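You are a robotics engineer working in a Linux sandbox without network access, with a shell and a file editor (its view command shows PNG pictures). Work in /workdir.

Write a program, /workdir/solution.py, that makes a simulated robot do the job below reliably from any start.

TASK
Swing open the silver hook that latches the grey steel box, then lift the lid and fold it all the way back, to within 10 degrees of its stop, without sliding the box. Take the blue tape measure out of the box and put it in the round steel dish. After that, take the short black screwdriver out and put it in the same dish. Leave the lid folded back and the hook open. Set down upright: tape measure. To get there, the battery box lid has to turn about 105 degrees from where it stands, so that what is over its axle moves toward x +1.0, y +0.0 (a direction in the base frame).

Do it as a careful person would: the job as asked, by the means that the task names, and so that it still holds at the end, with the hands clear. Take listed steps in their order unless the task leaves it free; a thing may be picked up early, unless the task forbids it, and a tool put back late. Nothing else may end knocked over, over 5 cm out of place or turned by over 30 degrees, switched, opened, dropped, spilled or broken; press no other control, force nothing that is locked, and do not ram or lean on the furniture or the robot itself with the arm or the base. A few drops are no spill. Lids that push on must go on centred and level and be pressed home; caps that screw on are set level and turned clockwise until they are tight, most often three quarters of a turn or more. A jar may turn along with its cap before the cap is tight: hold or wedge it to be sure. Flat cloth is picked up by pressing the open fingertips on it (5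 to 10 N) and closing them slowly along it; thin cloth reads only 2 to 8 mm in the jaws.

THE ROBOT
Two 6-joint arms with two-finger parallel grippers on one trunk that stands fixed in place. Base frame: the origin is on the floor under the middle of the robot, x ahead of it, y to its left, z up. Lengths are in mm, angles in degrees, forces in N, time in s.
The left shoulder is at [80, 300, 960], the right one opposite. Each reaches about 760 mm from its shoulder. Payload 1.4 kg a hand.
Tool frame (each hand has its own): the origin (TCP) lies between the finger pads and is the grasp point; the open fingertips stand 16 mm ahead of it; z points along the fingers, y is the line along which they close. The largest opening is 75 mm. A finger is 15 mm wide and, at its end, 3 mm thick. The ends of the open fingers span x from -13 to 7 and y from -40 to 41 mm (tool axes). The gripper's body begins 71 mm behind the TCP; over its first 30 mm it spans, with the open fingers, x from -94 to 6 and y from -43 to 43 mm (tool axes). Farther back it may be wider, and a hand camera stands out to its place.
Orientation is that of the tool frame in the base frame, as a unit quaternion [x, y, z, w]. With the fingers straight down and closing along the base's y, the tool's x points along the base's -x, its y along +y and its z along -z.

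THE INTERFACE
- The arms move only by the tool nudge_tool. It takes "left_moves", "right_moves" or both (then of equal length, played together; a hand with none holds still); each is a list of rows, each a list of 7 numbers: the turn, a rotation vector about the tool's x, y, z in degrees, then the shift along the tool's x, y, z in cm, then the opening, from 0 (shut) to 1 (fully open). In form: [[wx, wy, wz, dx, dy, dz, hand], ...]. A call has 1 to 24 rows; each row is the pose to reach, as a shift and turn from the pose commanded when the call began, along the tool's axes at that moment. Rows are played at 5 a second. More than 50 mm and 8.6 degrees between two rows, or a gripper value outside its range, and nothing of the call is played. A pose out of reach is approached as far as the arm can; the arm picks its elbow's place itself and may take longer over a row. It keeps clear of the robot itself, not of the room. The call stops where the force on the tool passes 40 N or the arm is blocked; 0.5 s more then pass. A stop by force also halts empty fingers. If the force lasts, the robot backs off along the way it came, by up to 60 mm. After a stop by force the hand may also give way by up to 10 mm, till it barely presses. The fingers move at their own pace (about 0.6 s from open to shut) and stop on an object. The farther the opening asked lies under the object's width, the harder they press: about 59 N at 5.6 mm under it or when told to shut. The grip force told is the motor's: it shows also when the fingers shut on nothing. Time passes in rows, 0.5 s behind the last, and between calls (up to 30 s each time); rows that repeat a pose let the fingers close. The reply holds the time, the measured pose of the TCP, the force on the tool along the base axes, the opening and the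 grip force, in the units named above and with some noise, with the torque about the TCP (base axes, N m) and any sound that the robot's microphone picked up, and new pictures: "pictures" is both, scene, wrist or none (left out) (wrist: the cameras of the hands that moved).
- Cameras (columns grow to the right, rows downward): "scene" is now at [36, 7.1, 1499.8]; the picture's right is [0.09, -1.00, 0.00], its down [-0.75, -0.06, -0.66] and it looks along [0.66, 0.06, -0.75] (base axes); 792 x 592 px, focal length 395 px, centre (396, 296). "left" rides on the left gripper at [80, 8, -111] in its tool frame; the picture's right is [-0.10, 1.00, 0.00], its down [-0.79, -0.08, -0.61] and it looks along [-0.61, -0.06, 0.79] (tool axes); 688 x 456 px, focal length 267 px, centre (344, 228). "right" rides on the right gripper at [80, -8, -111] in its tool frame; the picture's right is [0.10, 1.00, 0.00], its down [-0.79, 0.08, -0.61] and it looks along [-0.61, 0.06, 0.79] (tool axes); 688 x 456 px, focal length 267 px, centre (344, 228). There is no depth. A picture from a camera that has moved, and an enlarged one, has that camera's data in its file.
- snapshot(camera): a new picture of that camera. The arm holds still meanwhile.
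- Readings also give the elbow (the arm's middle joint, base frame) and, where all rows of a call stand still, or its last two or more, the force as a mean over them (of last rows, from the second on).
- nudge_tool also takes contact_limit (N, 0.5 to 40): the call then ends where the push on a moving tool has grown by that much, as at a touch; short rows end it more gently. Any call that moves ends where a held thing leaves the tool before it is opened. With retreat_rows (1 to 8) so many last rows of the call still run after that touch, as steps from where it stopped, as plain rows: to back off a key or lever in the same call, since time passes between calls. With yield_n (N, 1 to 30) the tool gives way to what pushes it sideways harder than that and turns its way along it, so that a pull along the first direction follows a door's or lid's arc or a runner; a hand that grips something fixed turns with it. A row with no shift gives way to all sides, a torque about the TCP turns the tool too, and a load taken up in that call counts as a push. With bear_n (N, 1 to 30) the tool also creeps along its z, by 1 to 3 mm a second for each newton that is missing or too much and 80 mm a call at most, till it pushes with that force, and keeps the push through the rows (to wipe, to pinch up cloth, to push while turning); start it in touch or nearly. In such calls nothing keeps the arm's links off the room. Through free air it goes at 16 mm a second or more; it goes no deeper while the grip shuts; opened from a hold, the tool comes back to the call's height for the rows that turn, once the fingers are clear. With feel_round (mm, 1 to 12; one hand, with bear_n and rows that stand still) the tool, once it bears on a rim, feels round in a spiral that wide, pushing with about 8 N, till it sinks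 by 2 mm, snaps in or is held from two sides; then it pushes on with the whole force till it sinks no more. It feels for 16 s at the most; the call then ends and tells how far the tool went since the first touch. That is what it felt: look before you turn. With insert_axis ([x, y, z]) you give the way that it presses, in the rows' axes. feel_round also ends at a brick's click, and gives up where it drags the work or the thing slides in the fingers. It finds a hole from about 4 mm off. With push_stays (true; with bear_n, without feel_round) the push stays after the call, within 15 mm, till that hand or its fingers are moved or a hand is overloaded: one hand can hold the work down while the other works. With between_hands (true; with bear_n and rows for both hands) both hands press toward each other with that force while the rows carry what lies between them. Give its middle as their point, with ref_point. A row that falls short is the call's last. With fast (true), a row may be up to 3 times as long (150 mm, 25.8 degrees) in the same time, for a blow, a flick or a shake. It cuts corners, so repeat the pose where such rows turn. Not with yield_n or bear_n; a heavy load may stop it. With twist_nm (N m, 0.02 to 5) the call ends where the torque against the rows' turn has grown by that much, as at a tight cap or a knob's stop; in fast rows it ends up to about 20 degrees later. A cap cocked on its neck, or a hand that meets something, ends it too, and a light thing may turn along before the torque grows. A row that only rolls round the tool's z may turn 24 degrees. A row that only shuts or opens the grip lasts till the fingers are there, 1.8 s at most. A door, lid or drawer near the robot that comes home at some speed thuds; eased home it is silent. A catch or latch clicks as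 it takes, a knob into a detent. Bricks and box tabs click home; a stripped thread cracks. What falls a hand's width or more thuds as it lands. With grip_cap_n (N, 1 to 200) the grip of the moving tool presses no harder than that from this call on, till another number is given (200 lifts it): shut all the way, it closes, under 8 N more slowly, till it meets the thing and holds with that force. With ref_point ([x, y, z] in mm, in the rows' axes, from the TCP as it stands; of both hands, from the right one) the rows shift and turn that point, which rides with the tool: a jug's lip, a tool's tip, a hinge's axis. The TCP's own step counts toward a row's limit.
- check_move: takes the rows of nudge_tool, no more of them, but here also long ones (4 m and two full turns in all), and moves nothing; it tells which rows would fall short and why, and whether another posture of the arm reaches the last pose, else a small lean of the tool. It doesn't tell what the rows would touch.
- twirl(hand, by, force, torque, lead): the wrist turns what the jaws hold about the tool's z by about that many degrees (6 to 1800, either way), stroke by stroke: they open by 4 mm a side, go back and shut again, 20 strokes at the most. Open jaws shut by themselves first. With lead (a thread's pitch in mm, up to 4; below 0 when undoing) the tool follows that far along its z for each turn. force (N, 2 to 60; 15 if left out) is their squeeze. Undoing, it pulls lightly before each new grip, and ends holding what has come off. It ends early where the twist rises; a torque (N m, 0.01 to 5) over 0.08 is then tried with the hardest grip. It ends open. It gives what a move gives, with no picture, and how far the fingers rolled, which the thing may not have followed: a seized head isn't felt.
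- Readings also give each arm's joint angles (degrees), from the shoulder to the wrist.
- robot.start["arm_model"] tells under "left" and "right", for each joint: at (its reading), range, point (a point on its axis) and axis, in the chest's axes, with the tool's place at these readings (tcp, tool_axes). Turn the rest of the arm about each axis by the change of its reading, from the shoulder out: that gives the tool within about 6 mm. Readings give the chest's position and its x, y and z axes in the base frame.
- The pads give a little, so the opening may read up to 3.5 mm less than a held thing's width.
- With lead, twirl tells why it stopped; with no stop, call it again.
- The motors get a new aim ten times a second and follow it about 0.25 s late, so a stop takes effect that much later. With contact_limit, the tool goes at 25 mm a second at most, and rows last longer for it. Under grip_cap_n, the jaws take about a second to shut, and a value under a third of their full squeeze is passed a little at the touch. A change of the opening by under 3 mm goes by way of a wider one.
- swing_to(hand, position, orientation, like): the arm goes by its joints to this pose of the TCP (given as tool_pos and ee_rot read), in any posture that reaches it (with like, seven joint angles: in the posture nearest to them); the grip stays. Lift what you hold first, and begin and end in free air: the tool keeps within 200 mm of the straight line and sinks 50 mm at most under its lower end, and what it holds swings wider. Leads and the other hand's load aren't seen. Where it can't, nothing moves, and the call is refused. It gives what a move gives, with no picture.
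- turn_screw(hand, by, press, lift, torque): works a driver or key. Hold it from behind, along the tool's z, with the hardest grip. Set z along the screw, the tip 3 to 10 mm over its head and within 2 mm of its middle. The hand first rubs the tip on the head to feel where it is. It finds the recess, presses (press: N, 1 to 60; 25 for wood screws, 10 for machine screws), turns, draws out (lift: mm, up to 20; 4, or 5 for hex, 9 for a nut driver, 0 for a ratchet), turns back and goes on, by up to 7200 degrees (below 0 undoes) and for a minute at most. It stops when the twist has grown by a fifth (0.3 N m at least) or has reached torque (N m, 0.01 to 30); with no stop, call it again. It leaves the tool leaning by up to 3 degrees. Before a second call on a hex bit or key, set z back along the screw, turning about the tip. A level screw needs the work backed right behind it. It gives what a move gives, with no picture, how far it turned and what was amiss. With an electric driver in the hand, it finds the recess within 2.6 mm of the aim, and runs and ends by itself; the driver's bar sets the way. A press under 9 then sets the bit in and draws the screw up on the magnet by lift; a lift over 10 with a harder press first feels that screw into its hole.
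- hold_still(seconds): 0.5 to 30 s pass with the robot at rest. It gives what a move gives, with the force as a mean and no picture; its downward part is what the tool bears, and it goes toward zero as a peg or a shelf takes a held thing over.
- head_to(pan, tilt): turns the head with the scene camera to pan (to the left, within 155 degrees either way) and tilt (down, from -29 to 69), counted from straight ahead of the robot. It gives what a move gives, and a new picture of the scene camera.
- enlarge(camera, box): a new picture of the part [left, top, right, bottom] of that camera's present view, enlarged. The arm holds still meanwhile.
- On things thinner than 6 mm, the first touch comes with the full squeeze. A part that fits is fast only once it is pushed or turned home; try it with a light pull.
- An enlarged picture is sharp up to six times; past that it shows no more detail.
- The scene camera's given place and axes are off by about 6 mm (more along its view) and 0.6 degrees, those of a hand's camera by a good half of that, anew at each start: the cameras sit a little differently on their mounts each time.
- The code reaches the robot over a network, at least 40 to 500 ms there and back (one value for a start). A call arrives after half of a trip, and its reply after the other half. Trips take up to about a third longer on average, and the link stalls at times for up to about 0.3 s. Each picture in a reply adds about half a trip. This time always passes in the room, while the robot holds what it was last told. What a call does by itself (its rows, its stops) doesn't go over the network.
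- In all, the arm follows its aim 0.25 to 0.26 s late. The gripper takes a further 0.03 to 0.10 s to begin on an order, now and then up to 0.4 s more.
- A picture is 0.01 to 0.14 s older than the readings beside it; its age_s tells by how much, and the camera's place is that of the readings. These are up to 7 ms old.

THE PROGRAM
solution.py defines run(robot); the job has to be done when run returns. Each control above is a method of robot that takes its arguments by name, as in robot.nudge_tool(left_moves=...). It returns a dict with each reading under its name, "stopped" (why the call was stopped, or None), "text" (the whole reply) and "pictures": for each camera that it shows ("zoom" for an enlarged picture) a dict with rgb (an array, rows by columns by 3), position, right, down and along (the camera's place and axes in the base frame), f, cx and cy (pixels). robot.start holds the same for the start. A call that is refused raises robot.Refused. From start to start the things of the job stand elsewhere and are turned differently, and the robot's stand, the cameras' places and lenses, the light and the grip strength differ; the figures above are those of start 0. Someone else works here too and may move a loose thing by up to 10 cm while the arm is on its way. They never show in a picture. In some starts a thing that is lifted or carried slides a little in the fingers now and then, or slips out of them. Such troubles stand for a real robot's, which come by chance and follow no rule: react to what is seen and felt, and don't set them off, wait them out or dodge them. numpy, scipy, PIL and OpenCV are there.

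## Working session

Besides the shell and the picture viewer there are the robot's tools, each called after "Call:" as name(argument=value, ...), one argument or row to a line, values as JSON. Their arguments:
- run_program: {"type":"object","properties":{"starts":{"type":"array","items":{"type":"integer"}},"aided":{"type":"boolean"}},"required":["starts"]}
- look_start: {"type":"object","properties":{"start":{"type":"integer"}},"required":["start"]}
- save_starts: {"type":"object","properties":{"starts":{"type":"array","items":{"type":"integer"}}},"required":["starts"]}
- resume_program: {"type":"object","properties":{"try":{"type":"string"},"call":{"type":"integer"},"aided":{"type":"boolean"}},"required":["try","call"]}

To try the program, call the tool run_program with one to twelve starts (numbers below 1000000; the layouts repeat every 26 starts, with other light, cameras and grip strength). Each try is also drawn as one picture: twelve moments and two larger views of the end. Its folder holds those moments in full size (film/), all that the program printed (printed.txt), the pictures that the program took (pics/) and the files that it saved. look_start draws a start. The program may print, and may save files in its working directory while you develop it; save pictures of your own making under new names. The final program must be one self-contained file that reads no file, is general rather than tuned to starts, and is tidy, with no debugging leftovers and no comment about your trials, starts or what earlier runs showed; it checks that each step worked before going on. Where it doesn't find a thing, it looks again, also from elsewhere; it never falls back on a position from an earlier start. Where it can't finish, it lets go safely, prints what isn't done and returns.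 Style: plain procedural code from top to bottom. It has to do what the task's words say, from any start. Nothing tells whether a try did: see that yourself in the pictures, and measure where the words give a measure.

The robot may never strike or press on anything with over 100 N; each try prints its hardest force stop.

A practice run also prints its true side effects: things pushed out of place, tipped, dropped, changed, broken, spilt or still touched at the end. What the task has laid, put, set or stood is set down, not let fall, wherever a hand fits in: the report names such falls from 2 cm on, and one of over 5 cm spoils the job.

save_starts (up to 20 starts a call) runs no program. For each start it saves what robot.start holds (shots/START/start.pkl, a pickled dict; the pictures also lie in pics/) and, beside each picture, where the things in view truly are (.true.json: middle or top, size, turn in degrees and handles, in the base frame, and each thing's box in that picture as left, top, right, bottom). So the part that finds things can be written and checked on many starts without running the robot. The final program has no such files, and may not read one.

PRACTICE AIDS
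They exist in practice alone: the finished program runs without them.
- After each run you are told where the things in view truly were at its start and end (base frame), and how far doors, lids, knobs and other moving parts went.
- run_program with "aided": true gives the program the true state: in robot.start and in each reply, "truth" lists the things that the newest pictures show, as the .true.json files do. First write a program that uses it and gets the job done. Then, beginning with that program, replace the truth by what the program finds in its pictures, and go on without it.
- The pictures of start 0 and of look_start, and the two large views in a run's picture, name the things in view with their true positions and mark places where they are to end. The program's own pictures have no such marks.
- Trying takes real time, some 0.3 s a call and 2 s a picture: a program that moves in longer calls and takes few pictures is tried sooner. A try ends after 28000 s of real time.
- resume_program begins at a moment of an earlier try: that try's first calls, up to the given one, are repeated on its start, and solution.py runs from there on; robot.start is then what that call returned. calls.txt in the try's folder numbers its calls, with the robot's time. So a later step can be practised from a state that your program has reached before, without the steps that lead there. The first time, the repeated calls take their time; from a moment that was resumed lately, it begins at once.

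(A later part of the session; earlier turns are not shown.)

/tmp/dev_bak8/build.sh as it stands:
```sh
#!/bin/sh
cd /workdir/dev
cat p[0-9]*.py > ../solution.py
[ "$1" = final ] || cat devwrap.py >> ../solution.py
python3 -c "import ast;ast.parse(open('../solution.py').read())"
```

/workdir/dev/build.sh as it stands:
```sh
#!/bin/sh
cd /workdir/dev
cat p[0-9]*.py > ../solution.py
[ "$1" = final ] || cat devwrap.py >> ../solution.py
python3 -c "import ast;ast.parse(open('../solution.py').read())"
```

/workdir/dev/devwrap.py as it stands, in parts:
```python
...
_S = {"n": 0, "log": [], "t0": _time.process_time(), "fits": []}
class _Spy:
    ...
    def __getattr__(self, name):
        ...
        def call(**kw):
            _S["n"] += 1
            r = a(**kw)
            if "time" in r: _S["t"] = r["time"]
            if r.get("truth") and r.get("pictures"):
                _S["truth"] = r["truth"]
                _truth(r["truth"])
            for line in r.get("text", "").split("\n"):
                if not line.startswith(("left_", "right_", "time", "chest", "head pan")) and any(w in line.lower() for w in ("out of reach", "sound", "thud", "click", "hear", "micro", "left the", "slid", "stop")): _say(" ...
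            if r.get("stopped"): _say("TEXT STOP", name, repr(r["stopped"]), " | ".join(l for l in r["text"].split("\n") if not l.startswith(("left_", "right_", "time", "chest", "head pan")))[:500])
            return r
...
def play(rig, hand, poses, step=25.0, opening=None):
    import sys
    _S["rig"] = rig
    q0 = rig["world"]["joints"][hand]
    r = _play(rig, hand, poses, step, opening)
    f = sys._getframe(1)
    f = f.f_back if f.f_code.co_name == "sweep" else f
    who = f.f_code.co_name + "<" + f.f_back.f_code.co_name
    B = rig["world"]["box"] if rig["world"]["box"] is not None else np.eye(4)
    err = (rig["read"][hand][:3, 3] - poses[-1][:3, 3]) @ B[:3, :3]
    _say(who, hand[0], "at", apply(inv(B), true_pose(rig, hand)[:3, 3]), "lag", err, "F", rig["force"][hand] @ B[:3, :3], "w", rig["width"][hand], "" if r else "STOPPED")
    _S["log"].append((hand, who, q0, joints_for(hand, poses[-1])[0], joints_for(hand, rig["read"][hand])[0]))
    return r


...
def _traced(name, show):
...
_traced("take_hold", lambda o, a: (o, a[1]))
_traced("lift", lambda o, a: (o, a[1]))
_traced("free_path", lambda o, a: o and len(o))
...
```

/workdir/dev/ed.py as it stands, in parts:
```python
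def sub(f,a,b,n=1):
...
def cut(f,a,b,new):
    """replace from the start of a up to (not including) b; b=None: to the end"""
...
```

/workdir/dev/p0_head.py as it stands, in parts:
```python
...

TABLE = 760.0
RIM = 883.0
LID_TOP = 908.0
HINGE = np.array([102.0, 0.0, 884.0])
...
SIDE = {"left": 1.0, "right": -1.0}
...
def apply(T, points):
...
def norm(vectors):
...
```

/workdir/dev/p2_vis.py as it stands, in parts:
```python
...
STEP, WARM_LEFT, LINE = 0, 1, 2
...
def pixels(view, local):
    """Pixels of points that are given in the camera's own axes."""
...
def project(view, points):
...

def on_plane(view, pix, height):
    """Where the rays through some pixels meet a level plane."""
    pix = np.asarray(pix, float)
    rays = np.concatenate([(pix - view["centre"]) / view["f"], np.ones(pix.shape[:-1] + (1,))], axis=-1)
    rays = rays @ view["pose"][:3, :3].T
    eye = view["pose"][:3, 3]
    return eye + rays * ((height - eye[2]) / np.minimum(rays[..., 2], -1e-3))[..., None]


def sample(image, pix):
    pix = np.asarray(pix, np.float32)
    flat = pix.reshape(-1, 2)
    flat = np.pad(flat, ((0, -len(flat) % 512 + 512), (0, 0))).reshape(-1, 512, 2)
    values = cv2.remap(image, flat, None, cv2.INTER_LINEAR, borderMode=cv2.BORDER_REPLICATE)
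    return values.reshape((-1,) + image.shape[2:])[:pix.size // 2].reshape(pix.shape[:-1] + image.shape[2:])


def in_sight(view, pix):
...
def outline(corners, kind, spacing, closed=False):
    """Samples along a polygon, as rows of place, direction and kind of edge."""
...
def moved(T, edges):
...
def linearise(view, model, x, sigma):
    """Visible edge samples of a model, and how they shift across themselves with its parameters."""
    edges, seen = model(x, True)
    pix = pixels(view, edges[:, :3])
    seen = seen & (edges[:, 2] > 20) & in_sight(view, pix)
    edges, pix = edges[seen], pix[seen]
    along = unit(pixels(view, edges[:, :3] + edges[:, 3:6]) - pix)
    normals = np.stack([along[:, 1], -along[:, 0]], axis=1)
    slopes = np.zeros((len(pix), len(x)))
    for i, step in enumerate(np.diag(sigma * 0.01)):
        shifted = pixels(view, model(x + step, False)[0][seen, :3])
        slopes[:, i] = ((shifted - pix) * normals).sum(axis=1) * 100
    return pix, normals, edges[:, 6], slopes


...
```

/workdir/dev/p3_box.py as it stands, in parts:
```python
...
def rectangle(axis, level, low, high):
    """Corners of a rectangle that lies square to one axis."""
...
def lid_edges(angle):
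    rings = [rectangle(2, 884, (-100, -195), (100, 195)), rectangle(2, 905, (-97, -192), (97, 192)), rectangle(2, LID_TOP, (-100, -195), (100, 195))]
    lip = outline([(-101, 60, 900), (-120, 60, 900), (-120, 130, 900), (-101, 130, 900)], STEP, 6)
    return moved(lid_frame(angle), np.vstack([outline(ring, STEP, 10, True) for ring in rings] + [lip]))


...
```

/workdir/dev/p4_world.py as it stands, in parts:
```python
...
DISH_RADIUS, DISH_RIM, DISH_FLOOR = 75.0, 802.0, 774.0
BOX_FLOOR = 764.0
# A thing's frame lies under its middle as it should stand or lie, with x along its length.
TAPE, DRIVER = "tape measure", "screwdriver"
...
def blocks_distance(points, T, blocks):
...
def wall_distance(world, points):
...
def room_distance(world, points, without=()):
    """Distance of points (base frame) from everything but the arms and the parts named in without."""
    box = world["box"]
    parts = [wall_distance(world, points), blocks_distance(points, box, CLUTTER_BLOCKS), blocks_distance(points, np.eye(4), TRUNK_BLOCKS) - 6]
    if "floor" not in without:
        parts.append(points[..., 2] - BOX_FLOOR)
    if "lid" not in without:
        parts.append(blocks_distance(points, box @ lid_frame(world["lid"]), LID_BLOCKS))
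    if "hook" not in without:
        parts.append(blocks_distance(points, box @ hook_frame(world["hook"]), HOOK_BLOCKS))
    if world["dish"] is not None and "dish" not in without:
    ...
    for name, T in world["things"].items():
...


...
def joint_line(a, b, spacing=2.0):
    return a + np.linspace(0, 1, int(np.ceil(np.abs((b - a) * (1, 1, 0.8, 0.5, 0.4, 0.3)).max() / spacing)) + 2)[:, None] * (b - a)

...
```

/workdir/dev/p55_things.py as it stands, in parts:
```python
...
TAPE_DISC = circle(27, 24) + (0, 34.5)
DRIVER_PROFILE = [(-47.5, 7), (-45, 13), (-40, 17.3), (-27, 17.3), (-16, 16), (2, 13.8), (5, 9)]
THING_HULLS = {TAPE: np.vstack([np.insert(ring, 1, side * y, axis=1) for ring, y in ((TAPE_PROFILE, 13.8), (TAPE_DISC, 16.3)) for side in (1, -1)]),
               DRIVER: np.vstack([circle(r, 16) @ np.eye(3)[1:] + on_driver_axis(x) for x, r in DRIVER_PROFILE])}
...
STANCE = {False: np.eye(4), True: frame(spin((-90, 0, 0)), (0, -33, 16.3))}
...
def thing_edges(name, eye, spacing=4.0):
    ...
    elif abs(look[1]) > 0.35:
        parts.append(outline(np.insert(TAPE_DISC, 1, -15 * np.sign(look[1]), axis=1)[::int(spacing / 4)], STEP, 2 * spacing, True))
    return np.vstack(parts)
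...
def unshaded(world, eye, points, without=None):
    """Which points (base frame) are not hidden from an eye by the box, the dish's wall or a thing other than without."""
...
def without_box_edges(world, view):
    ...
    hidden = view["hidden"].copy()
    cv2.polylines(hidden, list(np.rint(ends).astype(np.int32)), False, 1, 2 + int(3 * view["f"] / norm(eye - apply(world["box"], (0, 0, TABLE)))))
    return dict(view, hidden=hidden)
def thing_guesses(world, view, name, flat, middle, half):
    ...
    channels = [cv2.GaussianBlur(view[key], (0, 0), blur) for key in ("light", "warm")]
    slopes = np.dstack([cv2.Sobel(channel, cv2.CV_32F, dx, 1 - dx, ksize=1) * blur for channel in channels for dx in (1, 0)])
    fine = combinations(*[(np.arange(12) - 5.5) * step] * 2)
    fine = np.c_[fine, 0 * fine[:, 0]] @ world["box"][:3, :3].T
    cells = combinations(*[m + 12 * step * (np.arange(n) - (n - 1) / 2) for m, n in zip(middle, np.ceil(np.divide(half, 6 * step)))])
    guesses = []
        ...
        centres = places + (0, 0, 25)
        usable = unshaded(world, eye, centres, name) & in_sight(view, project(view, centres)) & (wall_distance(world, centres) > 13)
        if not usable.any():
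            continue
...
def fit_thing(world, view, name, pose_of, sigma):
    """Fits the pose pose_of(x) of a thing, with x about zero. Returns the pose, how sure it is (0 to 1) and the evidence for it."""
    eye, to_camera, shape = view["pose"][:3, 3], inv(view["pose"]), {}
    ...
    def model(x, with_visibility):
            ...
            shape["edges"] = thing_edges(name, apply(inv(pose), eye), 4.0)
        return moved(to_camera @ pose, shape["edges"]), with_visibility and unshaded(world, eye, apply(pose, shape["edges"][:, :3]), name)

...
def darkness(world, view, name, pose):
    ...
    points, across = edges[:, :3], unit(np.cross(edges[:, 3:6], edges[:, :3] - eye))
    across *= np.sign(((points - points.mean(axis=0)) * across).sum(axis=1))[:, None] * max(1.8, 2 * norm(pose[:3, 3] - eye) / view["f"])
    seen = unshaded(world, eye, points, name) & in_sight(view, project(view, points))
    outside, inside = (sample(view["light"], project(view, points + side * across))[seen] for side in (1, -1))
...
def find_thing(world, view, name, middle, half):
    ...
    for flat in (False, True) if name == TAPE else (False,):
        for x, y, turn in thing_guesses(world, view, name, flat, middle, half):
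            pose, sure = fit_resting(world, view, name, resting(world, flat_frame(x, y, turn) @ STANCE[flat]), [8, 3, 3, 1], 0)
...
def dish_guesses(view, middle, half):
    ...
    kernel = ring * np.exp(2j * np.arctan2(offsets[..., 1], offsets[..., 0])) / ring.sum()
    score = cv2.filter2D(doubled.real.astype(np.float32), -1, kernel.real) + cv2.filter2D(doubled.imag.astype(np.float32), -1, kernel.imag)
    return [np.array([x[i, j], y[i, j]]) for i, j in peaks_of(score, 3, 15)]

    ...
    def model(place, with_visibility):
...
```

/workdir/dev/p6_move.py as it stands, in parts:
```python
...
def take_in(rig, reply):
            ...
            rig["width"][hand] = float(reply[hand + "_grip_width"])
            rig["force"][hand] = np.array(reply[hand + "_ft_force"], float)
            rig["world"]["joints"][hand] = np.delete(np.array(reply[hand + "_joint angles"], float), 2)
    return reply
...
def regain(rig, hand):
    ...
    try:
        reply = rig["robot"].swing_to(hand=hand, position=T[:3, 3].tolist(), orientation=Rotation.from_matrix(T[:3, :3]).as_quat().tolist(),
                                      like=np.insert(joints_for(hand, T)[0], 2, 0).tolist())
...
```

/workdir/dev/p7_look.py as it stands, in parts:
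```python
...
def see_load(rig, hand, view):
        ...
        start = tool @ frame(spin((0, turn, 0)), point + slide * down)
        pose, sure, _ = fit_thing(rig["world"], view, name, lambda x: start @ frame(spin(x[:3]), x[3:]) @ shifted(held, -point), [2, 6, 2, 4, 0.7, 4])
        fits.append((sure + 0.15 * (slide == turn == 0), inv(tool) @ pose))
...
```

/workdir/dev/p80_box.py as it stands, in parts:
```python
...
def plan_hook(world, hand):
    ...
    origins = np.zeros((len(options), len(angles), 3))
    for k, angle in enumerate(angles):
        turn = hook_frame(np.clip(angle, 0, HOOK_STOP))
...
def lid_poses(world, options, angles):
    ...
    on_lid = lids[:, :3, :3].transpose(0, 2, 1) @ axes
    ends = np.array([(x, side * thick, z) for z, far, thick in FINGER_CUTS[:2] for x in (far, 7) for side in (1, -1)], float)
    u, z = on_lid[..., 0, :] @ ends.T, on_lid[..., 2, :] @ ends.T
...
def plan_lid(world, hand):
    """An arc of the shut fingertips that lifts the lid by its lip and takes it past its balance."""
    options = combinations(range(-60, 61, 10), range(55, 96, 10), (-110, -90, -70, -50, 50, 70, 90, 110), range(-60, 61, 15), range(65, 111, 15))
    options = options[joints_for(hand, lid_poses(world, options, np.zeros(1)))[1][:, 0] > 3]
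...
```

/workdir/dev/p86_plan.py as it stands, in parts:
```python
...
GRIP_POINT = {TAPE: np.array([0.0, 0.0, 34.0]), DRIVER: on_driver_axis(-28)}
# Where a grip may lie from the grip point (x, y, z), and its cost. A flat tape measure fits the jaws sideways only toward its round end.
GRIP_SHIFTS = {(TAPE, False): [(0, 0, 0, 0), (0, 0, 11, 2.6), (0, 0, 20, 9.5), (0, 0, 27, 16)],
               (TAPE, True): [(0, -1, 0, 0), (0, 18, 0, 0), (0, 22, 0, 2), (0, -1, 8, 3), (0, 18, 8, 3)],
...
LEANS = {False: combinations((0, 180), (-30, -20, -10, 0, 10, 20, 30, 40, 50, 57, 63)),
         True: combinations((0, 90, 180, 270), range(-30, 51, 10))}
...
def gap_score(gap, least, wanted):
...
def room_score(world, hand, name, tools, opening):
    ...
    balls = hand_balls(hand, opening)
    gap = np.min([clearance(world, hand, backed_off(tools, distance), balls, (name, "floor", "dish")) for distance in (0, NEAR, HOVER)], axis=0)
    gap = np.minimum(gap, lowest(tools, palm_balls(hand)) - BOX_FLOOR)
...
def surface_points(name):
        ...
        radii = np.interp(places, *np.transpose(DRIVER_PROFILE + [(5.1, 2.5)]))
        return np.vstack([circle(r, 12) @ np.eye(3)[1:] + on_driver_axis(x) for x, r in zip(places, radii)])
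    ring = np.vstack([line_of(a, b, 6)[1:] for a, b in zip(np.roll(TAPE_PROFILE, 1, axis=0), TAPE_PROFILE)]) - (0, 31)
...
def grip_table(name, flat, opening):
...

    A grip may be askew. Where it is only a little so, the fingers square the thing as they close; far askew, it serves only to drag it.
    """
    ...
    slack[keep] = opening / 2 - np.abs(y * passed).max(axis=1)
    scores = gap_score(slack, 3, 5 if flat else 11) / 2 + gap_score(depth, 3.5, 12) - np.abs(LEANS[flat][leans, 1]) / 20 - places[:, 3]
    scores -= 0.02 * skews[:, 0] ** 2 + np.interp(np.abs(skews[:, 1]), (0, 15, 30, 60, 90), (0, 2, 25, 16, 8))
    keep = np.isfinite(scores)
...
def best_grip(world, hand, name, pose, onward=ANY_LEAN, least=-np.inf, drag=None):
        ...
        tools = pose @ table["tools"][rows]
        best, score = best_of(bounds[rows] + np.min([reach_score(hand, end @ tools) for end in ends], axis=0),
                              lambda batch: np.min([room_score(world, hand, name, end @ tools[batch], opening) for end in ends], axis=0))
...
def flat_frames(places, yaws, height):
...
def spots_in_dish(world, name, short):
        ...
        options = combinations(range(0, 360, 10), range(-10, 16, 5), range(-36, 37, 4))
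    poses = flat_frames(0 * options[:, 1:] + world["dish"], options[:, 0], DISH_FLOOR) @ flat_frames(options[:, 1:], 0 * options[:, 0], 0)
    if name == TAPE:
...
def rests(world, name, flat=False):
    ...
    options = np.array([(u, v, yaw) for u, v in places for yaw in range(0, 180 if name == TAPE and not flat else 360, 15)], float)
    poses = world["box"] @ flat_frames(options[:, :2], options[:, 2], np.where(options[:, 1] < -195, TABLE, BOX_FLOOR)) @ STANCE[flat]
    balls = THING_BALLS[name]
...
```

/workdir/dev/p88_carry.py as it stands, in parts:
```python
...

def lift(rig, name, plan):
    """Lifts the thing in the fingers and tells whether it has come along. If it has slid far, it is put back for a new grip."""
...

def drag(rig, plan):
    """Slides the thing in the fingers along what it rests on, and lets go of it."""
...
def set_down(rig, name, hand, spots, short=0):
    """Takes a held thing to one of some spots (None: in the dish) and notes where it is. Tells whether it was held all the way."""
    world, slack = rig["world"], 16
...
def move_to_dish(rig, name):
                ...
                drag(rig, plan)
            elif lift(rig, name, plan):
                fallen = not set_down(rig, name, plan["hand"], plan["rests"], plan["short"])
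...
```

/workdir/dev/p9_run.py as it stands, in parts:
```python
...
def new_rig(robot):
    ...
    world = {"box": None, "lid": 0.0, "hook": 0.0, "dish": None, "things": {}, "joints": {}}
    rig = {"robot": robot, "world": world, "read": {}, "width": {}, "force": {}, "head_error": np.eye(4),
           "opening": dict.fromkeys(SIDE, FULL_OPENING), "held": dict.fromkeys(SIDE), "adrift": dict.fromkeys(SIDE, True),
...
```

```bash
cd /workdir/dev; ./build.sh final; cp ../solution.py /tmp/before.py; python - <<'E'
from ed import *
def brk(f,no,at):
    L=open(f).read().split("\n");l=L[no-1];i=l.index(at);st=[]
    for k,c in enumerate(l[:i]):
        if c in "([{":st.append(k)
        elif c in ")]}":st.pop()
    assert st,(f,no)
    L[no-1]=l[:i].rstrip()+"\n"+" "*(st[-1]+1)+l[i:];open(f,"w").write("\n".join(L))
for f,no,at in sorted([("p2_vis.py",28,"for key"),("p3_box.py",24,"rectangle(2, LID_TOP"),("p4_world.py",29,"for z, far"),("p4_world.py",89,"blocks_distance(points, np.eye"),
 ("p50_scene.py",74,"for x, y, turn"),("p55_things.py",19,"for ring, y"),("p55_things.py",22,"for x, r in"),("p55_things.py",98,"for m, n"),("p55_things.py",204,"for channel"),
 ("p6_move.py",89,"orientation="),("p7_look.py",49,"[2, 6, 2"),("p80_box.py",145,"range(-60, 61, 15)"),("p80_box.py",156,"for k, angle"),("p86_plan.py",23,"for z, far"),("p86_plan.py",87,"for distance"),("p86_plan.py",144,"for end in")],key=lambda e:-e[1]): brk(f,no,at)
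sub("p4_world.py","    return a + np.linspace(0, 1, int(np.ceil(np.abs((b - a) * (1, 1, 0.8, 0.5, 0.4, 0.3)).max() / spacing)) + 2)[:, None] * (b - a)",
"    count = int(np.ceil(np.abs((b - a) * (1, 1, 0.8, 0.5, 0.4, 0.3)).max() / spacing)) + 2\n    return a + np.linspace(0, 1, count)[:, None] * (b - a)")
sub("p55_things.py","        parts.append(outline(np.insert(TAPE_DISC, 1, -15 * np.sign(look[1]), axis=1)[::int(spacing / 4)], STEP, 2 * spacing, True))",
"        disc = np.insert(TAPE_DISC, 1, -15 * np.sign(look[1]), axis=1)\n        parts.append(outline(disc[::int(spacing / 4)], STEP, 2 * spacing, True))")
sub("p55_things.py",'''    cv2.polylines(hidden, list(np.rint(ends).astype(np.int32)), False, 1, 2 + int(3 * view["f"] / norm(eye - apply(world["box"], (0, 0, TABLE)))))''',
'''    thickness = 2 + int(3 * view["f"] / norm(eye - apply(world["box"], (0, 0, TABLE))))
    cv2.polylines(hidden, list(np.rint(ends).astype(np.int32)), False, 1, thickness)''')
sub("p55_things.py","        usable = unshaded(world, eye, centres, name) & in_sight(view, project(view, centres)) & (wall_distance(world, centres) > 13)",
"        usable = unshaded(world, eye, centres, name) & in_sight(view, project(view, centres))\n        usable &= wall_distance(world, centres) > 13")
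sub("p55_things.py","Returns the pose, how sure it is (0 to 1) and the evidence for it.","Returns it, how sure it is (0 to 1) and its evidence.")
sub("p55_things.py",'''        return moved(to_camera @ pose, shape["edges"]), with_visibility and unshaded(world, eye, apply(pose, shape["edges"][:, :3]), name)''',
'''        seen = with_visibility and unshaded(world, eye, apply(pose, shape["edges"][:, :3]), name)
        return moved(to_camera @ pose, shape["edges"]), seen''')
sub("p55_things.py",'''    across *= np.sign(((points - points.mean(axis=0)) * across).sum(axis=1))[:, None] * max(1.8, 2 * norm(pose[:3, 3] - eye) / view["f"])''',
'''    across *= np.sign(((points - points.mean(axis=0)) * across).sum(axis=1))[:, None]
    across *= max(1.8, 2 * norm(pose[:3, 3] - eye) / view["f"])''')
sub("p55_things.py","    score = cv2.filter2D(doubled.real.astype(np.float32), -1, kernel.real) + cv2.filter2D(doubled.imag.astype(np.float32), -1, kernel.imag)",
"    score = cv2.filter2D(doubled.real.astype(np.float32), -1, kernel.real)\n    score += cv2.filter2D(doubled.imag.astype(np.float32), -1, kernel.imag)")
sub("p86_plan.py","# Where a grip may lie from the grip point (x, y, z), and its cost. A flat","# Where a grip may lie from the grip point (x, y, z), and its cost.\n# A flat")
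sub("p86_plan.py","as they close; far askew, it serves only to drag it.","as they close.\n    Far askew, it serves only to drag it.")
sub("p86_plan.py","    scores = gap_score(slack, 3, 5 if flat else 11) / 2 + gap_score(depth, 3.5, 12) - np.abs(LEANS[flat][leans, 1]) / 20 - places[:, 3]",
"    scores = gap_score(slack, 3, 5 if flat else 11) / 2 + gap_score(depth, 3.5, 12)\n    scores -= np.abs(LEANS[flat][leans, 1]) / 20 + places[:, 3]")
sub("p86_plan.py",'''    poses = flat_frames(0 * options[:, 1:] + world["dish"], options[:, 0], DISH_FLOOR) @ flat_frames(options[:, 1:], 0 * options[:, 0], 0)''',
'''    yaws, offsets = options[:, 0], options[:, 1:]
    poses = flat_frames(0 * offsets + world["dish"], yaws, DISH_FLOOR) @ flat_frames(offsets, 0 * yaws, 0)''')
sub("p86_plan.py",'''    poses = world["box"] @ flat_frames(options[:, :2], options[:, 2], np.where(options[:, 1] < -195, TABLE, BOX_FLOOR)) @ STANCE[flat]''',
'''    heights = np.where(options[:, 1] < -195, TABLE, BOX_FLOOR)
    poses = world["box"] @ flat_frames(options[:, :2], options[:, 2], heights) @ STANCE[flat]''')
sub("p88_carry.py","Takes a held thing to one of some spots (None: in the dish) and notes where it is. Tells whether it was held all the way.","Takes a held thing to one of some spots (None: in the dish), notes where it is and tells whether it stayed held.")
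cut("p2_vis.py","def on_plane","def sample","")
sub("p2_vis.py","        shifted = pixels(view, model(x + step","        stepped = pixels(view, model(x + step")
sub("p2_vis.py","((shifted - pix) * normals)","((stepped - pix) * normals)")
sub("p88_carry.py","def drag(rig, plan):","def drag_along(rig, plan):")
sub("p88_carry.py","                drag(rig, plan)","                drag_along(rig, plan)")
sub("p88_carry.py","def lift(rig, name, plan):","def lift_out(rig, name, plan):")
sub("p88_carry.py","elif lift(rig","elif lift_out(rig")
sub("devwrap.py",'_traced("lift",','_traced("lift_out",')
sub("p4_world.py","BOX_FLOOR = 764.0\n","")
sub("p0_head.py","TABLE = 760.0\n","TABLE = 760.0\nBOX_FLOOR = 764.0\n")
sub("p6_move.py",'''            rig["force"][hand] = np.array(reply[hand + "_ft_force"], float)\n''',"")
sub("p9_run.py",' "force": {},','')
sub("devwrap.py",'''            if "time" in r: _S["t"] = r["time"]''','''            if "time" in r: _S["t"] = r["time"]
            _S.setdefault("F", {}).update({h: np.array(r[h + "_ft_force"]) for h in SIDE if h + "_ft_force" in r})''')
sub("devwrap.py",'rig["force"][hand] @','_S["F"][hand] @')
E
grep -n 'lift\b\|"drag\|drag<\|drag ' brief2.py droptest.py; ./build.sh final; diff /tmp/before.py ../solution.py | grep -c '^[<>]'; awk 'length>130{print FILENAME":"FNR": "length}' p[0-9]*.py;  sed -n 36,46p p55_things.py; timeout 500 python t_carry.py 0 3 17 21
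```

```text
brief2.py:2:keys=("TEXT heard","TEXT STOP","TRUTH","plan_move","take_hold (False","lift (False","find_thing","in_hand","best_set_down")
brief2.py:10:            for a,b in (("opening: ","o"),("score: ","s"),("option: ",""),("rest: False, ",""),("drag: False",""),("hand: ",""),(", ",","),(" tilt 0",""),(" ,",","),("best_set_down","bsd"),("find_thing","find")): l=l.replace(a,b)
114
p55_things.py:212: 134
    """Edge samples of a thing as it is seen from a point, in its own frame."""
    rays = THING_HULLS[name] - eye
    look = unit(rays.mean(axis=0))
    right = unit(np.cross(look, (0.3, 0.9, 0.1)))
    flat = rays @ np.array([right, np.cross(look, right)]).T / (rays @ look)[:, None]
    ring = THING_HULLS[name][cv2.convexHull(flat.astype(np.float32), returnPoints=False)[:, 0]]
    steps = np.roll(ring, -1, axis=0) - ring
    lengths = norm(np.cross(steps, look))
    ends = np.cumsum(lengths)
    marks = np.arange(spacing / 2, ends[-1], spacing)
    k = np.searchsorted(ends, marks)
L0 tape l -3 o58->(-50,-297,-14) -1 3s | short 0
L0 scre l -14 o58->(-77,-343,130) -9 10s | short 0
L3 tape r -29 o58->(-41,-424,-135) -20 1s | short 0
L3 scre r -29 o58->(-19,-471,180) -16 6s | short 0
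L17 tape l -26 o58->(-110,-270,-45) -20 6s | r -4 o58->(25,-376,-30) -1 1s | short 0
L17 scre l -47 o58->(-110,-270,29) -32 13s | r -8 o58->(14,-424,0) -7 4s | short 0
L21 tape l -42 o58->(-110,-270,-45) -40 3s | r -21 o58->(-39,-404,-14) -13 0s | short 0
L21 scre l -65 o58->(-10,-59,-90) -64 16s | l -48 o58->(-110,-270,-30) -46 7s | r -22 o58->(-20,-355,-45) -21 3s | short 0
```

```bash
cd /workdir/dev; sed -n '/^def joint_line/,$p' p4_world.py; cat brief2.py
```

```text
def joint_line(a, b, spacing=2.0):
    count = int(np.ceil(np.abs((b - a) * (1, 1, 0.8, 0.5, 0.4, 0.3)).max() / spacing)) + 2
    return a + np.linspace(0, 1, count)[:, None] * (b - a)


def free_path(world, hand, start, goal, balls, margin):
    """Corners of a path in joint angles that keeps clear of the room, or None."""
    ends = tool_at(hand, np.array([start, goal]))
    end_gaps = clearance(world, hand, ends, balls)
    least_room = min(4.0, joints_for(hand, ends)[1].min() - 1)

    def is_free(a, b):
        tools = tool_at(hand, joint_line(a, b))
        if joints_for(hand, tools)[1].min() < least_room:
            return False
        needed = np.minimum(margin, (end_gaps - 3 + 0.2 * norm(tools[:, None, :3, 3] - ends[:, :3, 3])).min(axis=1))
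        return all((clearance(world, hand, tools[k::3], balls) >= needed[k::3]).all() for k in range(min(3, len(tools))))

    higher, room = joints_for(hand, np.array([frame(None, rise * UP) @ end for rise in (40, 80, 120, 170, 220) for end in ends]))
    trees, guesses = [[[start]], [[goal]]], [start, goal, *higher[room > 4]]
    if is_free(start, goal):
        return [start, goal]
    for attempt in range(350):
        if attempt + 2 < len(guesses):
            aim = guesses[attempt + 2]
        else:
            a, b = (guesses[i] for i in RANDOM.integers(len(guesses), size=2))
            aim = a + RANDOM.random() * (b - a) + RANDOM.normal(size=6) * (0.3 + attempt / 150) * (10, 20, 20, 15, 10, 10)
        reached = []
        for tree in trees:
            branch = min(tree, key=lambda corners: norm(corners[-1] - aim))
            if is_free(branch[-1], aim):
                tree.append(branch + [aim])
                reached.append(tree[-1])
        if len(reached) == 2:
            corners = reached[0] + reached[1][-2::-1]
            path = [start]
            while len(corners) > 1:
                skip = next(k for k in range(len(corners) - 1, 0, -1) if k == 1 or is_free(corners[0], corners[k]))
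                corners = corners[skip:]
                path.append(corners[0])
            return path
    return None

import sys,re
keys=("TEXT heard","TEXT STOP","TRUTH","plan_move","take_hold (False","lift (False","find_thing","in_hand","best_set_down")
for d in sys.argv[1:]:
    print("==",d);on=False
    for l in open(d+"/log.txt"):
        on=on or "find_thing" in l
        if on and any(k in l for k in keys):
            l=re.sub(r"\s+"," ",l).replace("array(","").replace("'","").replace("tape measure","tape").replace("screwdriver","drv")
            l=re.sub(r"cpu [\d.]+ $","",l);l=re.sub(r"(\d)\.\d*",r"\1",l)
            for a,b in (("opening: ","o"),("score: ","s"),("option: ",""),("rest: False, ",""),("drag: False",""),("hand: ",""),(", ",","),(" tilt 0",""),(" ,",","),("best_set_down","bsd"),("find_thing","find")): l=l.replace(a,b)
            print(l[:130])
```

```bash
cd /workdir/dev; sed -i 's/"lift (False"/"lift_out (False"/' brief2.py; sed -n 212p p55_things.py; ./build.sh; wc -l ../solution.py; grep -c droptest ../solution.py
```

```text
    slopes = np.array([[cv2.Sobel(cv2.GaussianBlur(channel, (0, 0), 1.0), cv2.CV_32F, dy, dx, ksize=3) for dx, dy in ((1, 0), (0, 1))]
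2267 ../solution.py
0
```

Call:
run_program(
  starts=[160,162,165,168,173,176,177,181],
  aided=true,
)

```text
start 160: the program ran to its end; ended at 332 s after 146 calls; force stops 0; side effects: none; picture: runs/025_start160/film.png
truly, at the start (base frame, mm): battery box hook middle [491.0, 65.0, 880.0], turned to 0.0 degrees (shut 0.0, open 70.0); battery box lid middle [573.0, -5.0, 904.0], turned to -0.0 degrees (shut 0.0, open 105.0); tape measure middle [530.0, -35.0, 797.0], turned -135.0 degrees; dish top [346.0, -270.0, 774.0], turned 33.0 degrees; steel parts dish middle [346.0, -270.0, 781.0], turned 33.0 degrees; marker pen middle [444.0, -359.0, 769.0], turned -132.0 degrees; grey propeller middle [475.0, -404.0, 765.0], turned -129.0 degrees; orange propeller middle [521.0, -443.0, 765.0], turned -139.0 degrees; washer middle [487.0, -555.0, 761.0], turned -135.0 degrees; cell key middle [677.0, -199.0, 783.0], slid to -0.0 (shut 0.0, open 2.0); washer middle [521.0, -571.0, 761.0], turned -135.0 degrees; cell checker middle [687.0, -207.0, 773.0], turned -127.0 degrees; steel battery box middle [573.0, -7.0, 821.0], turned -135.0 degrees; charger's balance board middle [742.0, -339.0, 772.0], turned -145.0 degrees; balance board lead middle [740.0, -422.0, 770.0]; fireproof charging slab top [788.0, -301.0, 766.0], turned -135.0 degrees
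truly, at the end (base frame, mm): battery box hook middle [478.0, 52.0, 857.0], turned to 70.0 degrees (shut 0.0, open 70.0); battery box lid middle [678.0, -111.0, 980.0], turned to 105.0 degrees (shut 0.0, open 105.0); tape measure middle [365.0, -242.0, 807.0], turned 150.0 degrees; dish top [347.0, -270.0, 774.0], turned 33.0 degrees; stubby screwdriver middle [326.0, -266.0, 790.0], turned 100.0 degrees; steel parts dish middle [347.0, -270.0, 781.0], turned 33.0 degrees
truly, parts that move: battery box hook turns from 0 (shut) to 70 (open) degrees: 0 at the start, 0 to 70 on the way, 70 at the end; battery box lid turns from 0 (shut) to 105 (open) degrees: -0 at the start, -0 to 105 on the way, 105 at the end; cell key slides from 0 (shut) to 2 (open) mm: -0 at the start, -0 to -0 on the way, -0 at the end
Done: hook open, lid folded back, tape measure and screwdriver in the dish.

start 162: the program ran to its end; ended at 296 s after 137 calls; force stops 0; side effects: none; picture: runs/025_start162/film.png
truly, at the start (base frame, mm): battery box hook middle [360.0, -75.0, 880.0], turned to 0.0 degrees (shut 0.0, open 70.0); battery box lid middle [429.0, 7.0, 904.0], turned to -0.0 degrees (shut 0.0, open 105.0); tape measure middle [459.0, -36.0, 797.0], turned -45.0 degrees; dish top [629.0, -306.0, 774.0], turned -107.0 degrees; steel parts dish middle [629.0, -306.0, 781.0], turned -107.0 degrees; 4 mm hex key middle [421.0, 258.0, 762.0], turned -25.0 degrees; small screw middle [477.0, 278.0, 762.0], turned -25.0 degrees; small screw middle [500.0, 307.0, 762.0], turned 30.0 degrees; small screw middle [510.0, 280.0, 762.0], turned 85.0 degrees; logger's USB plug middle [499.0, 359.0, 764.0], turned 141.0 degrees; small battery middle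 [541.0, 216.0, 778.0], turned -137.0 degrees; balance wire middle [584.0, 282.0, 776.0]; balance wire middle [584.0, 281.0, 775.0]; balance wire middle [585.0, 281.0, 773.0]; big battery middle [325.0, 495.0, 781.0], turned -167.0 degrees; small battery's balance plug middle [602.0, 311.0, 769.0], turned -35.0 degrees
truly, at the end (base frame, mm): battery box hook middle [372.0, -88.0, 859.0], turned to 65.7 degrees (shut 0.0, open 70.0); battery box lid middle [535.0, 113.0, 980.0], turned to 105.0 degrees (shut 0.0, open 105.0); tape measure middle [647.0, -336.0, 807.0], turned 31.0 degrees; dish top [629.0, -306.0, 774.0], turned -106.0 degrees; stubby screwdriver middle [617.0, -305.0, 790.0], turned -122.0 degrees; steel parts dish middle [629.0, -306.0, 781.0], turned -106.0 degrees
truly, parts that move: battery box hook turns from 0 (shut) to 70 (open) degrees: 0 at the start, 0 to 65.7 on the way, 65.7 at the end; battery box lid turns from 0 (shut) to 105 (open) degrees: -0 at the start, -0 to 105 on the way, 105 at the end; motor bell turns from 0 (shut) to 360 (open) degrees: 0 at the start, 0 to 0 on the way, 0 at the end; cell key slides from 0 (shut) to 2 (open) mm: -0 at the start, -0 to -0 on the way, -0 at the end
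Done: hook open, lid folded back, tape measure and screwdriver in the dish.

start 165: the program ran to its end; ended at 495 s after 201 calls; force stops 0; side effects: none; picture: runs/025_start165/film.png
truly, at the start (base frame, mm): battery box hook middle [451.0, 243.0, 880.0], turned to 0.0 degrees (shut 0.0, open 70.0); battery box lid middle [558.0, 251.0, 904.0], turned to -0.0 degrees (shut 0.0, open 105.0); dish top [592.0, -102.0, 774.0], turned 27.0 degrees; steel parts dish middle [592.0, -102.0, 781.0], turned 27.0 degrees; steel battery box middle [560.0, 250.0, 821.0], turned -90.0 degrees; sanding block middle [530.0, 600.0, 775.0], turned -90.0 degrees; marker pen middle [718.0, -90.0, 769.0], turned -87.0 degrees; small battery middle [785.0, 320.0, 778.0], turned 178.0 degrees; cell checker middle [782.0, 190.0, 773.0], turned -82.0 degrees; grey propeller middle [772.0, -100.0, 765.0], turned -84.0 degrees
truly, at the end (base frame, mm): battery box hook middle [451.0, 224.0, 857.0], turned to 70.0 degrees (shut 0.0, open 70.0); battery box lid middle [708.0, 251.0, 980.0], turned to 105.0 degrees (shut 0.0, open 105.0); tape measure middle [606.0, -77.0, 807.0], turned -17.0 degrees; dish top [592.0, -102.0, 774.0], turned 27.0 degrees; stubby screwdriver middle [577.0, -112.0, 790.0], turned 128.0 degrees; steel parts dish middle [592.0, -102.0, 781.0], turned 27.0 degrees
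truly, parts that move: battery box hook turns from 0 (shut) to 70 (open) degrees: 0 at the start, 0 to 70 on the way, 70 at the end; battery box lid turns from 0 (shut) to 105 (open) degrees: -0 at the start, -0 to 105 on the way, 105 at the end; cell key slides from 0 (shut) to 2 (open) mm: -0 at the start, -0 to -0 on the way, -0 at the end; motor bell turns from 0 (shut) to 360 (open) degrees: 0 at the start, 0 to 0 on the way, 0 at the end
Done: hook open, lid folded back, tape measure and screwdriver in the dish.

start 168: the program ran to its end; ended at 297 s after 141 calls; force stops 0; side effects: none; picture: runs/025_start168/film.png
truly, at the start (base frame, mm): battery box hook middle [491.0, 65.0, 880.0], turned to 0.0 degrees (shut 0.0, open 70.0); battery box lid middle [573.0, -5.0, 904.0], turned to -0.0 degrees (shut 0.0, open 105.0); tape measure middle [530.0, -35.0, 797.0], turned -135.0 degrees; dish top [309.0, -254.0, 774.0], turned 101.0 degrees; steel parts dish middle [309.0, -254.0, 781.0], turned 101.0 degrees; marker pen middle [444.0, -359.0, 769.0], turned -132.0 degrees; grey propeller middle [475.0, -404.0, 765.0], turned -129.0 degrees; orange propeller middle [521.0, -443.0, 765.0], turned -139.0 degrees; washer middle [487.0, -555.0, 761.0], turned -135.0 degrees; cell key middle [677.0, -199.0, 783.0], slid to -0.0 (shut 0.0, open 2.0); washer middle [521.0, -571.0, 761.0], turned -135.0 degrees; cell checker middle [687.0, -207.0, 773.0], turned -127.0 degrees; steel battery box middle [573.0, -7.0, 821.0], turned -135.0 degrees; charger's balance board middle [742.0, -339.0, 772.0], turned -145.0 degrees; balance board lead middle [740.0, -422.0, 770.0]; fireproof charging slab top [788.0, -301.0, 766.0], turned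 -135.0 degrees
truly, at the end (base frame, mm): battery box hook middle [478.0, 52.0, 858.0], turned to 66.8 degrees (shut 0.0, open 70.0); battery box lid middle [678.0, -111.0, 980.0], turned to 105.0 degrees (shut 0.0, open 105.0); tape measure middle [334.0, -276.0, 807.0], turned -136.0 degrees; dish top [309.0, -254.0, 774.0], turned 101.0 degrees; stubby screwdriver middle [293.0, -263.0, 790.0], turned -94.0 degrees; steel parts dish middle [309.0, -254.0, 781.0], turned 101.0 degrees
truly, parts that move: battery box hook turns from 0 (shut) to 70 (open) degrees: 0 at the start, 0 to 66.8 on the way, 66.8 at the end; battery box lid turns from 0 (shut) to 105 (open) degrees: -0 at the start, -0 to 105 on the way, 105 at the end; cell key slides from 0 (shut) to 2 (open) mm: -0 at the start, -0 to -0 on the way, -0 at the end; start key slides from 0 (shut) to 2 (open) mm: -0 at the start, -0 to -0 on the way, -0 at the end
Done: hook open, lid folded back, tape measure and screwdriver in the dish.

start 173: the program ran to its end; ended at 601 s after 239 calls; force stops 0; side effects: none; picture: runs/025_start173/film.png
truly, at the start (base frame, mm): battery box hook middle [501.0, 93.0, 880.0], turned to 0.0 degrees (shut 0.0, open 70.0); battery box lid middle [608.0, 101.0, 904.0], turned to -0.0 degrees (shut 0.0, open 105.0); dish top [619.0, -304.0, 774.0], turned -3.0 degrees; steel parts dish middle [619.0, -304.0, 781.0], turned -3.0 degrees; sanding block middle [580.0, 450.0, 775.0], turned -90.0 degrees; steel battery box middle [610.0, 100.0, 821.0], turned -90.0 degrees; marker pen middle [768.0, -240.0, 769.0], turned -87.0 degrees; grey propeller middle [822.0, -250.0, 765.0], turned -84.0 degrees
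truly, at the end (base frame, mm): battery box hook middle [501.0, 74.0, 857.0], turned to 70.0 degrees (shut 0.0, open 70.0); battery box lid middle [758.0, 101.0, 980.0], turned to 105.0 degrees (shut 0.0, open 105.0); tape measure middle [631.0, -276.0, 807.0], turned -14.0 degrees; dish top [619.0, -304.0, 774.0], turned -3.0 degrees; stubby screwdriver middle [632.0, -321.0, 783.0], turned 13.0 degrees; steel parts dish middle [619.0, -304.0, 781.0], turned -3.0 degrees
truly, parts that move: battery box hook turns from 0 (shut) to 70 (open) degrees: 0 at the start, 0 to 70 on the way, 70 at the end; battery box lid turns from 0 (shut) to 105 (open) degrees: -0 at the start, -0 to 105 on the way, 105 at the end; motor bell turns from 0 (shut) to 360 (open) degrees: 0 at the start, 0 to 0 on the way, 0 at the end; cell key slides from 0 (shut) to 2 (open) mm: -0 at the start, -0 to -0 on the way, -0 at the end
Done: hook open, lid folded back, tape measure and screwdriver in the dish.

start 176: the program ran to its end; ended at 304 s after 141 calls; force stops 0; side effects: none; picture: runs/025_start176/film.png
truly, at the start (base frame, mm): battery box hook middle [299.0, -693.0, 880.0], turned to 0.0 degrees (shut 0.0, open 70.0); battery box lid middle [192.0, -701.0, 904.0], turned to -0.0 degrees (shut 0.0, open 105.0); dish top [258.0, -299.0, 774.0], turned -68.0 degrees; steel parts dish middle [258.0, -299.0, 781.0], turned -68.0 degrees; steel battery box middle [190.0, -700.0, 821.0], turned 90.0 degrees; cell key middle [-19.0, -638.0, 783.0], slid to -0.0 (shut 0.0, open 2.0); cell checker middle [-32.0, -640.0, 773.0], turned 98.0 degrees; small battery middle [-35.0, -770.0, 778.0], turned -2.0 degrees; battery lead middle [-128.0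, -744.0, 774.0]; battery lead middle [-129.0, -751.0, 774.0]; 4 mm hex key middle [20.0, -885.0, 762.0], turned 110.0 degrees; charger's balance board middle [-164.0, -585.0, 772.0], turned 80.0 degrees; fireproof charging slab top [-170.0, -645.0, 766.0], turned 90.0 degrees; small battery's balance plug middle [-146.0, -794.0, 769.0], turned 100.0 degrees; small battery's power plug middle [-184.0, -738.0, 770.0], turned -100.0 degrees; marker pen middle [32.0, -360.0, 769.0], turned 93.0 degrees
truly, at the end (base frame, mm): battery box hook middle [299.0, -674.0, 857.0], turned to 70.0 degrees (shut 0.0, open 70.0); battery box lid middle [42.0, -701.0, 980.0], turned to 105.0 degrees (shut 0.0, open 105.0); tape measure middle [276.0, -271.0, 807.0], turned 151.0 degrees; dish top [258.0, -299.0, 774.0], turned -68.0 degrees; stubby screwdriver middle [233.0, -304.0, 790.0], turned 112.0 degrees; steel parts dish middle [258.0, -299.0, 781.0], turned -68.0 degrees; current dial middle [-272.0, -588.0, 818.0], turned to 0.0 degrees (shut 0.0, open 120.0); mode dial middle [-272.0, -642.0, 818.0], turned to 0.0 degrees (shut 0.0, open 90.0); start key middle [-272.0, -548.0, 812.0], slid to -0.0 (shut 0.0, open 2.0); battery charger middle [-293.0, -600.0, 788.0], turned 90.0 degrees; balance board lead middle [-221.0, -525.0, 770.0]; charger's balance board middle [-164.0, -585.0, 772.0], turned 80.0 degrees; fireproof charging slab top [-170.0, -645.0, 766.0], turned 90.0 degrees; logger's switch middle [-496.0, -662.0, 802.0], slid to 0.0 (shut 0.0, open 10.0); battery charger cord middle [-359.0, -377.0, 771.0]; washer middle [-128.0, -448.0, 761.0], turned 90.0 degrees
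truly, parts that move: battery box hook turns from 0 (shut) to 70 (open) degrees: 0 at the start, 0 to 70 on the way, 70 at the end; battery box lid turns from 0 (shut) to 105 (open) degrees: -0 at the start, -0 to 105 on the way, 105 at the end; cell key slides from 0 (shut) to 2 (open) mm: -0 at the start, -0 to -0 on the way, -0 at the end; mode dial turns from 0 (shut) to 90 (open) degrees: 0 at the start, 0 to 0 on the way, 0 at the end; current dial turns from 0 (shut) to 120 (open) degrees: 0 at the start, 0 to 0 on the way, 0 at the end; start key slides from 0 (shut) to 2 (open) mm: -0 at the start, -0 to -0 on the way, -0 at the end; logger's switch slides from 0 (shut) to 10 (open) mm: 0 at the start, 0 to 0 on the way, 0 at the end
Done: hook open, lid folded back, tape measure and screwdriver in the dish.

start 177: the program ran to its end; ended at 589 s after 275 calls; force stops 0; side effects: none; picture: runs/025_start177/film.png
truly, at the start (base frame, mm): battery box hook middle [430.0, 137.0, 880.0], turned to 0.0 degrees (shut 0.0, open 70.0); battery box lid middle [500.0, 219.0, 904.0], turned to -0.0 degrees (shut 0.0, open 105.0); dish top [744.0, -66.0, 774.0], turned 50.0 degrees; steel parts dish middle [744.0, -66.0, 781.0], turned 50.0 degrees; sanding block middle [233.0, 445.0, 775.0], turned -45.0 degrees; spinner nut middle [277.0, 787.0, 874.0], turned -89.0 degrees; black propeller middle [288.0, 788.0, 874.0], turned -89.0 degrees; motor bell middle [311.0, 788.0, 874.0], turned to 0.0 degrees (shut 0.0, open 360.0); 4 mm hex key middle [491.0, 470.0, 762.0], turned -25.0 degrees; big battery middle [396.0, 707.0, 781.0], turned -167.0 degrees; steel battery box middle [502.0, 219.0, 821.0], turned -45.0 degrees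; logger's USB plug middle [570.0, 571.0, 764.0], turned 141.0 degrees
truly, at the end (base frame, mm): battery box hook middle [443.0, 124.0, 857.0], turned to 70.0 degrees (shut 0.0, open 70.0); battery box lid middle [606.0, 325.0, 980.0], turned to 105.0 degrees (shut 0.0, open 105.0); tape measure middle [760.0, -96.0, 807.0], turned 31.0 degrees; dish top [744.0, -66.0, 774.0], turned 50.0 degrees; stubby screwdriver middle [751.0, -44.0, 790.0], turned 0.0 degrees; steel parts dish middle [744.0, -66.0, 781.0], turned 50.0 degrees
truly, parts that move: battery box hook turns from 0 (shut) to 70 (open) degrees: 0 at the start, 0 to 70 on the way, 70 at the end; battery box lid turns from 0 (shut) to 105 (open) degrees: -0 at the start, -0 to 105 on the way, 105 at the end; motor bell turns from 0 (shut) to 360 (open) degrees: 0 at the start, 0 to 0 on the way, 0 at the end; cell key slides from 0 (shut) to 2 (open) mm: -0 at the start, -0 to -0 on the way, -0 at the end
Done: hook open, lid folded back, tape measure and screwdriver in the dish.

start 181: the program ran to its end; ended at 288 s after 148 calls; force stops 0; side effects: none; picture: runs/025_start181/film.png
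truly, at the start (base frame, mm): battery box hook middle [299.0, -693.0, 880.0], turned to 0.0 degrees (shut 0.0, open 70.0); battery box lid middle [192.0, -701.0, 904.0], turned to -0.0 degrees (shut 0.0, open 105.0); dish top [244.0, -345.0, 774.0], turned 152.0 degrees; steel parts dish middle [244.0, -345.0, 781.0], turned 152.0 degrees; steel battery box middle [190.0, -700.0, 821.0], turned 90.0 degrees; cell checker middle [-32.0, -640.0, 773.0], turned 98.0 degrees; small battery middle [-35.0, -770.0, 778.0], turned -2.0 degrees; battery lead middle [-128.0, -744.0, 774.0]; battery lead middle [-129.0, -751.0, 774.0]; 4 mm hex key middle [20.0, -885.0, 762.0], turned 110.0 degrees; charger's balance board middle [-164.0, -585.0, 772.0], turned 80.0 degrees; fireproof charging slab top [-170.0, -645.0, 766.0], turned 90.0 degrees; small battery's balance plug middle [-146.0, -794.0, 769.0], turned 100.0 degrees; small battery's power plug middle [-184.0, -738.0, 770.0], turned -100.0 degrees; marker pen middle [32.0, -360.0, 769.0], turned 93.0 degrees; washer middle [-128.0, -448.0, 761.0], turned 90.0 degrees
truly, at the end (base frame, mm): battery box hook middle [299.0, -674.0, 857.0], turned to 70.0 degrees (shut 0.0, open 70.0); battery box lid middle [42.0, -701.0, 980.0], turned to 105.0 degrees (shut 0.0, open 105.0); tape measure middle [269.0, -323.0, 807.0], turned 135.0 degrees; dish top [244.0, -345.0, 774.0], turned 153.0 degrees; stubby screwdriver middle [220.0, -339.0, 790.0], turned 91.0 degrees; steel parts dish middle [244.0, -345.0, 781.0], turned 153.0 degrees; current dial middle [-272.0, -588.0, 818.0], turned to 0.0 degrees (shut 0.0, open 120.0); mode dial middle [-272.0, -642.0, 818.0], turned to 0.0 degrees (shut 0.0, open 90.0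); start key middle [-272.0, -548.0, 812.0], slid to -0.0 (shut 0.0, open 2.0); battery charger middle [-293.0, -600.0, 788.0], turned 90.0 degrees; balance board lead middle [-221.0, -525.0, 770.0]; charger's balance board middle [-164.0, -585.0, 772.0], turned 80.0 degrees; fireproof charging slab top [-170.0, -645.0, 766.0], turned 90.0 degrees; small battery's power plug middle [-184.0, -738.0, 770.0], turned -100.0 degrees; logger's switch middle [-496.0, -662.0, 802.0], slid to 0.0 (shut 0.0, open 10.0); washer middle [-128.0, -448.0, 761.0], turned 90.0 degrees
truly, parts that move: battery box hook turns from 0 (shut) to 70 (open) degrees: 0 at the start, 0 to 70 on the way, 70 at the end; battery box lid turns from 0 (shut) to 105 (open) degrees: -0 at the start, -0 to 105 on the way, 105 at the end; mode dial turns from 0 (shut) to 90 (open) degrees: 0 at the start, 0 to 0 on the way, 0 at the end; current dial turns from 0 (shut) to 120 (open) degrees: 0 at the start, 0 to 0 on the way, 0 at the end; start key slides from 0 (shut) to 2 (open) mm: -0 at the start, -0 to -0 on the way, -0 at the end; logger's switch slides from 0 (shut) to 10 (open) mm: 0 at the start, 0 to 0 on the way, 0 at the end; cell key slides from 0 (shut) to 2 (open) mm: -0 at the start, -0 to -0 on the way, -0 at the end
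Done: hook open, lid folded back, tape measure and screwdriver in the dish.
```

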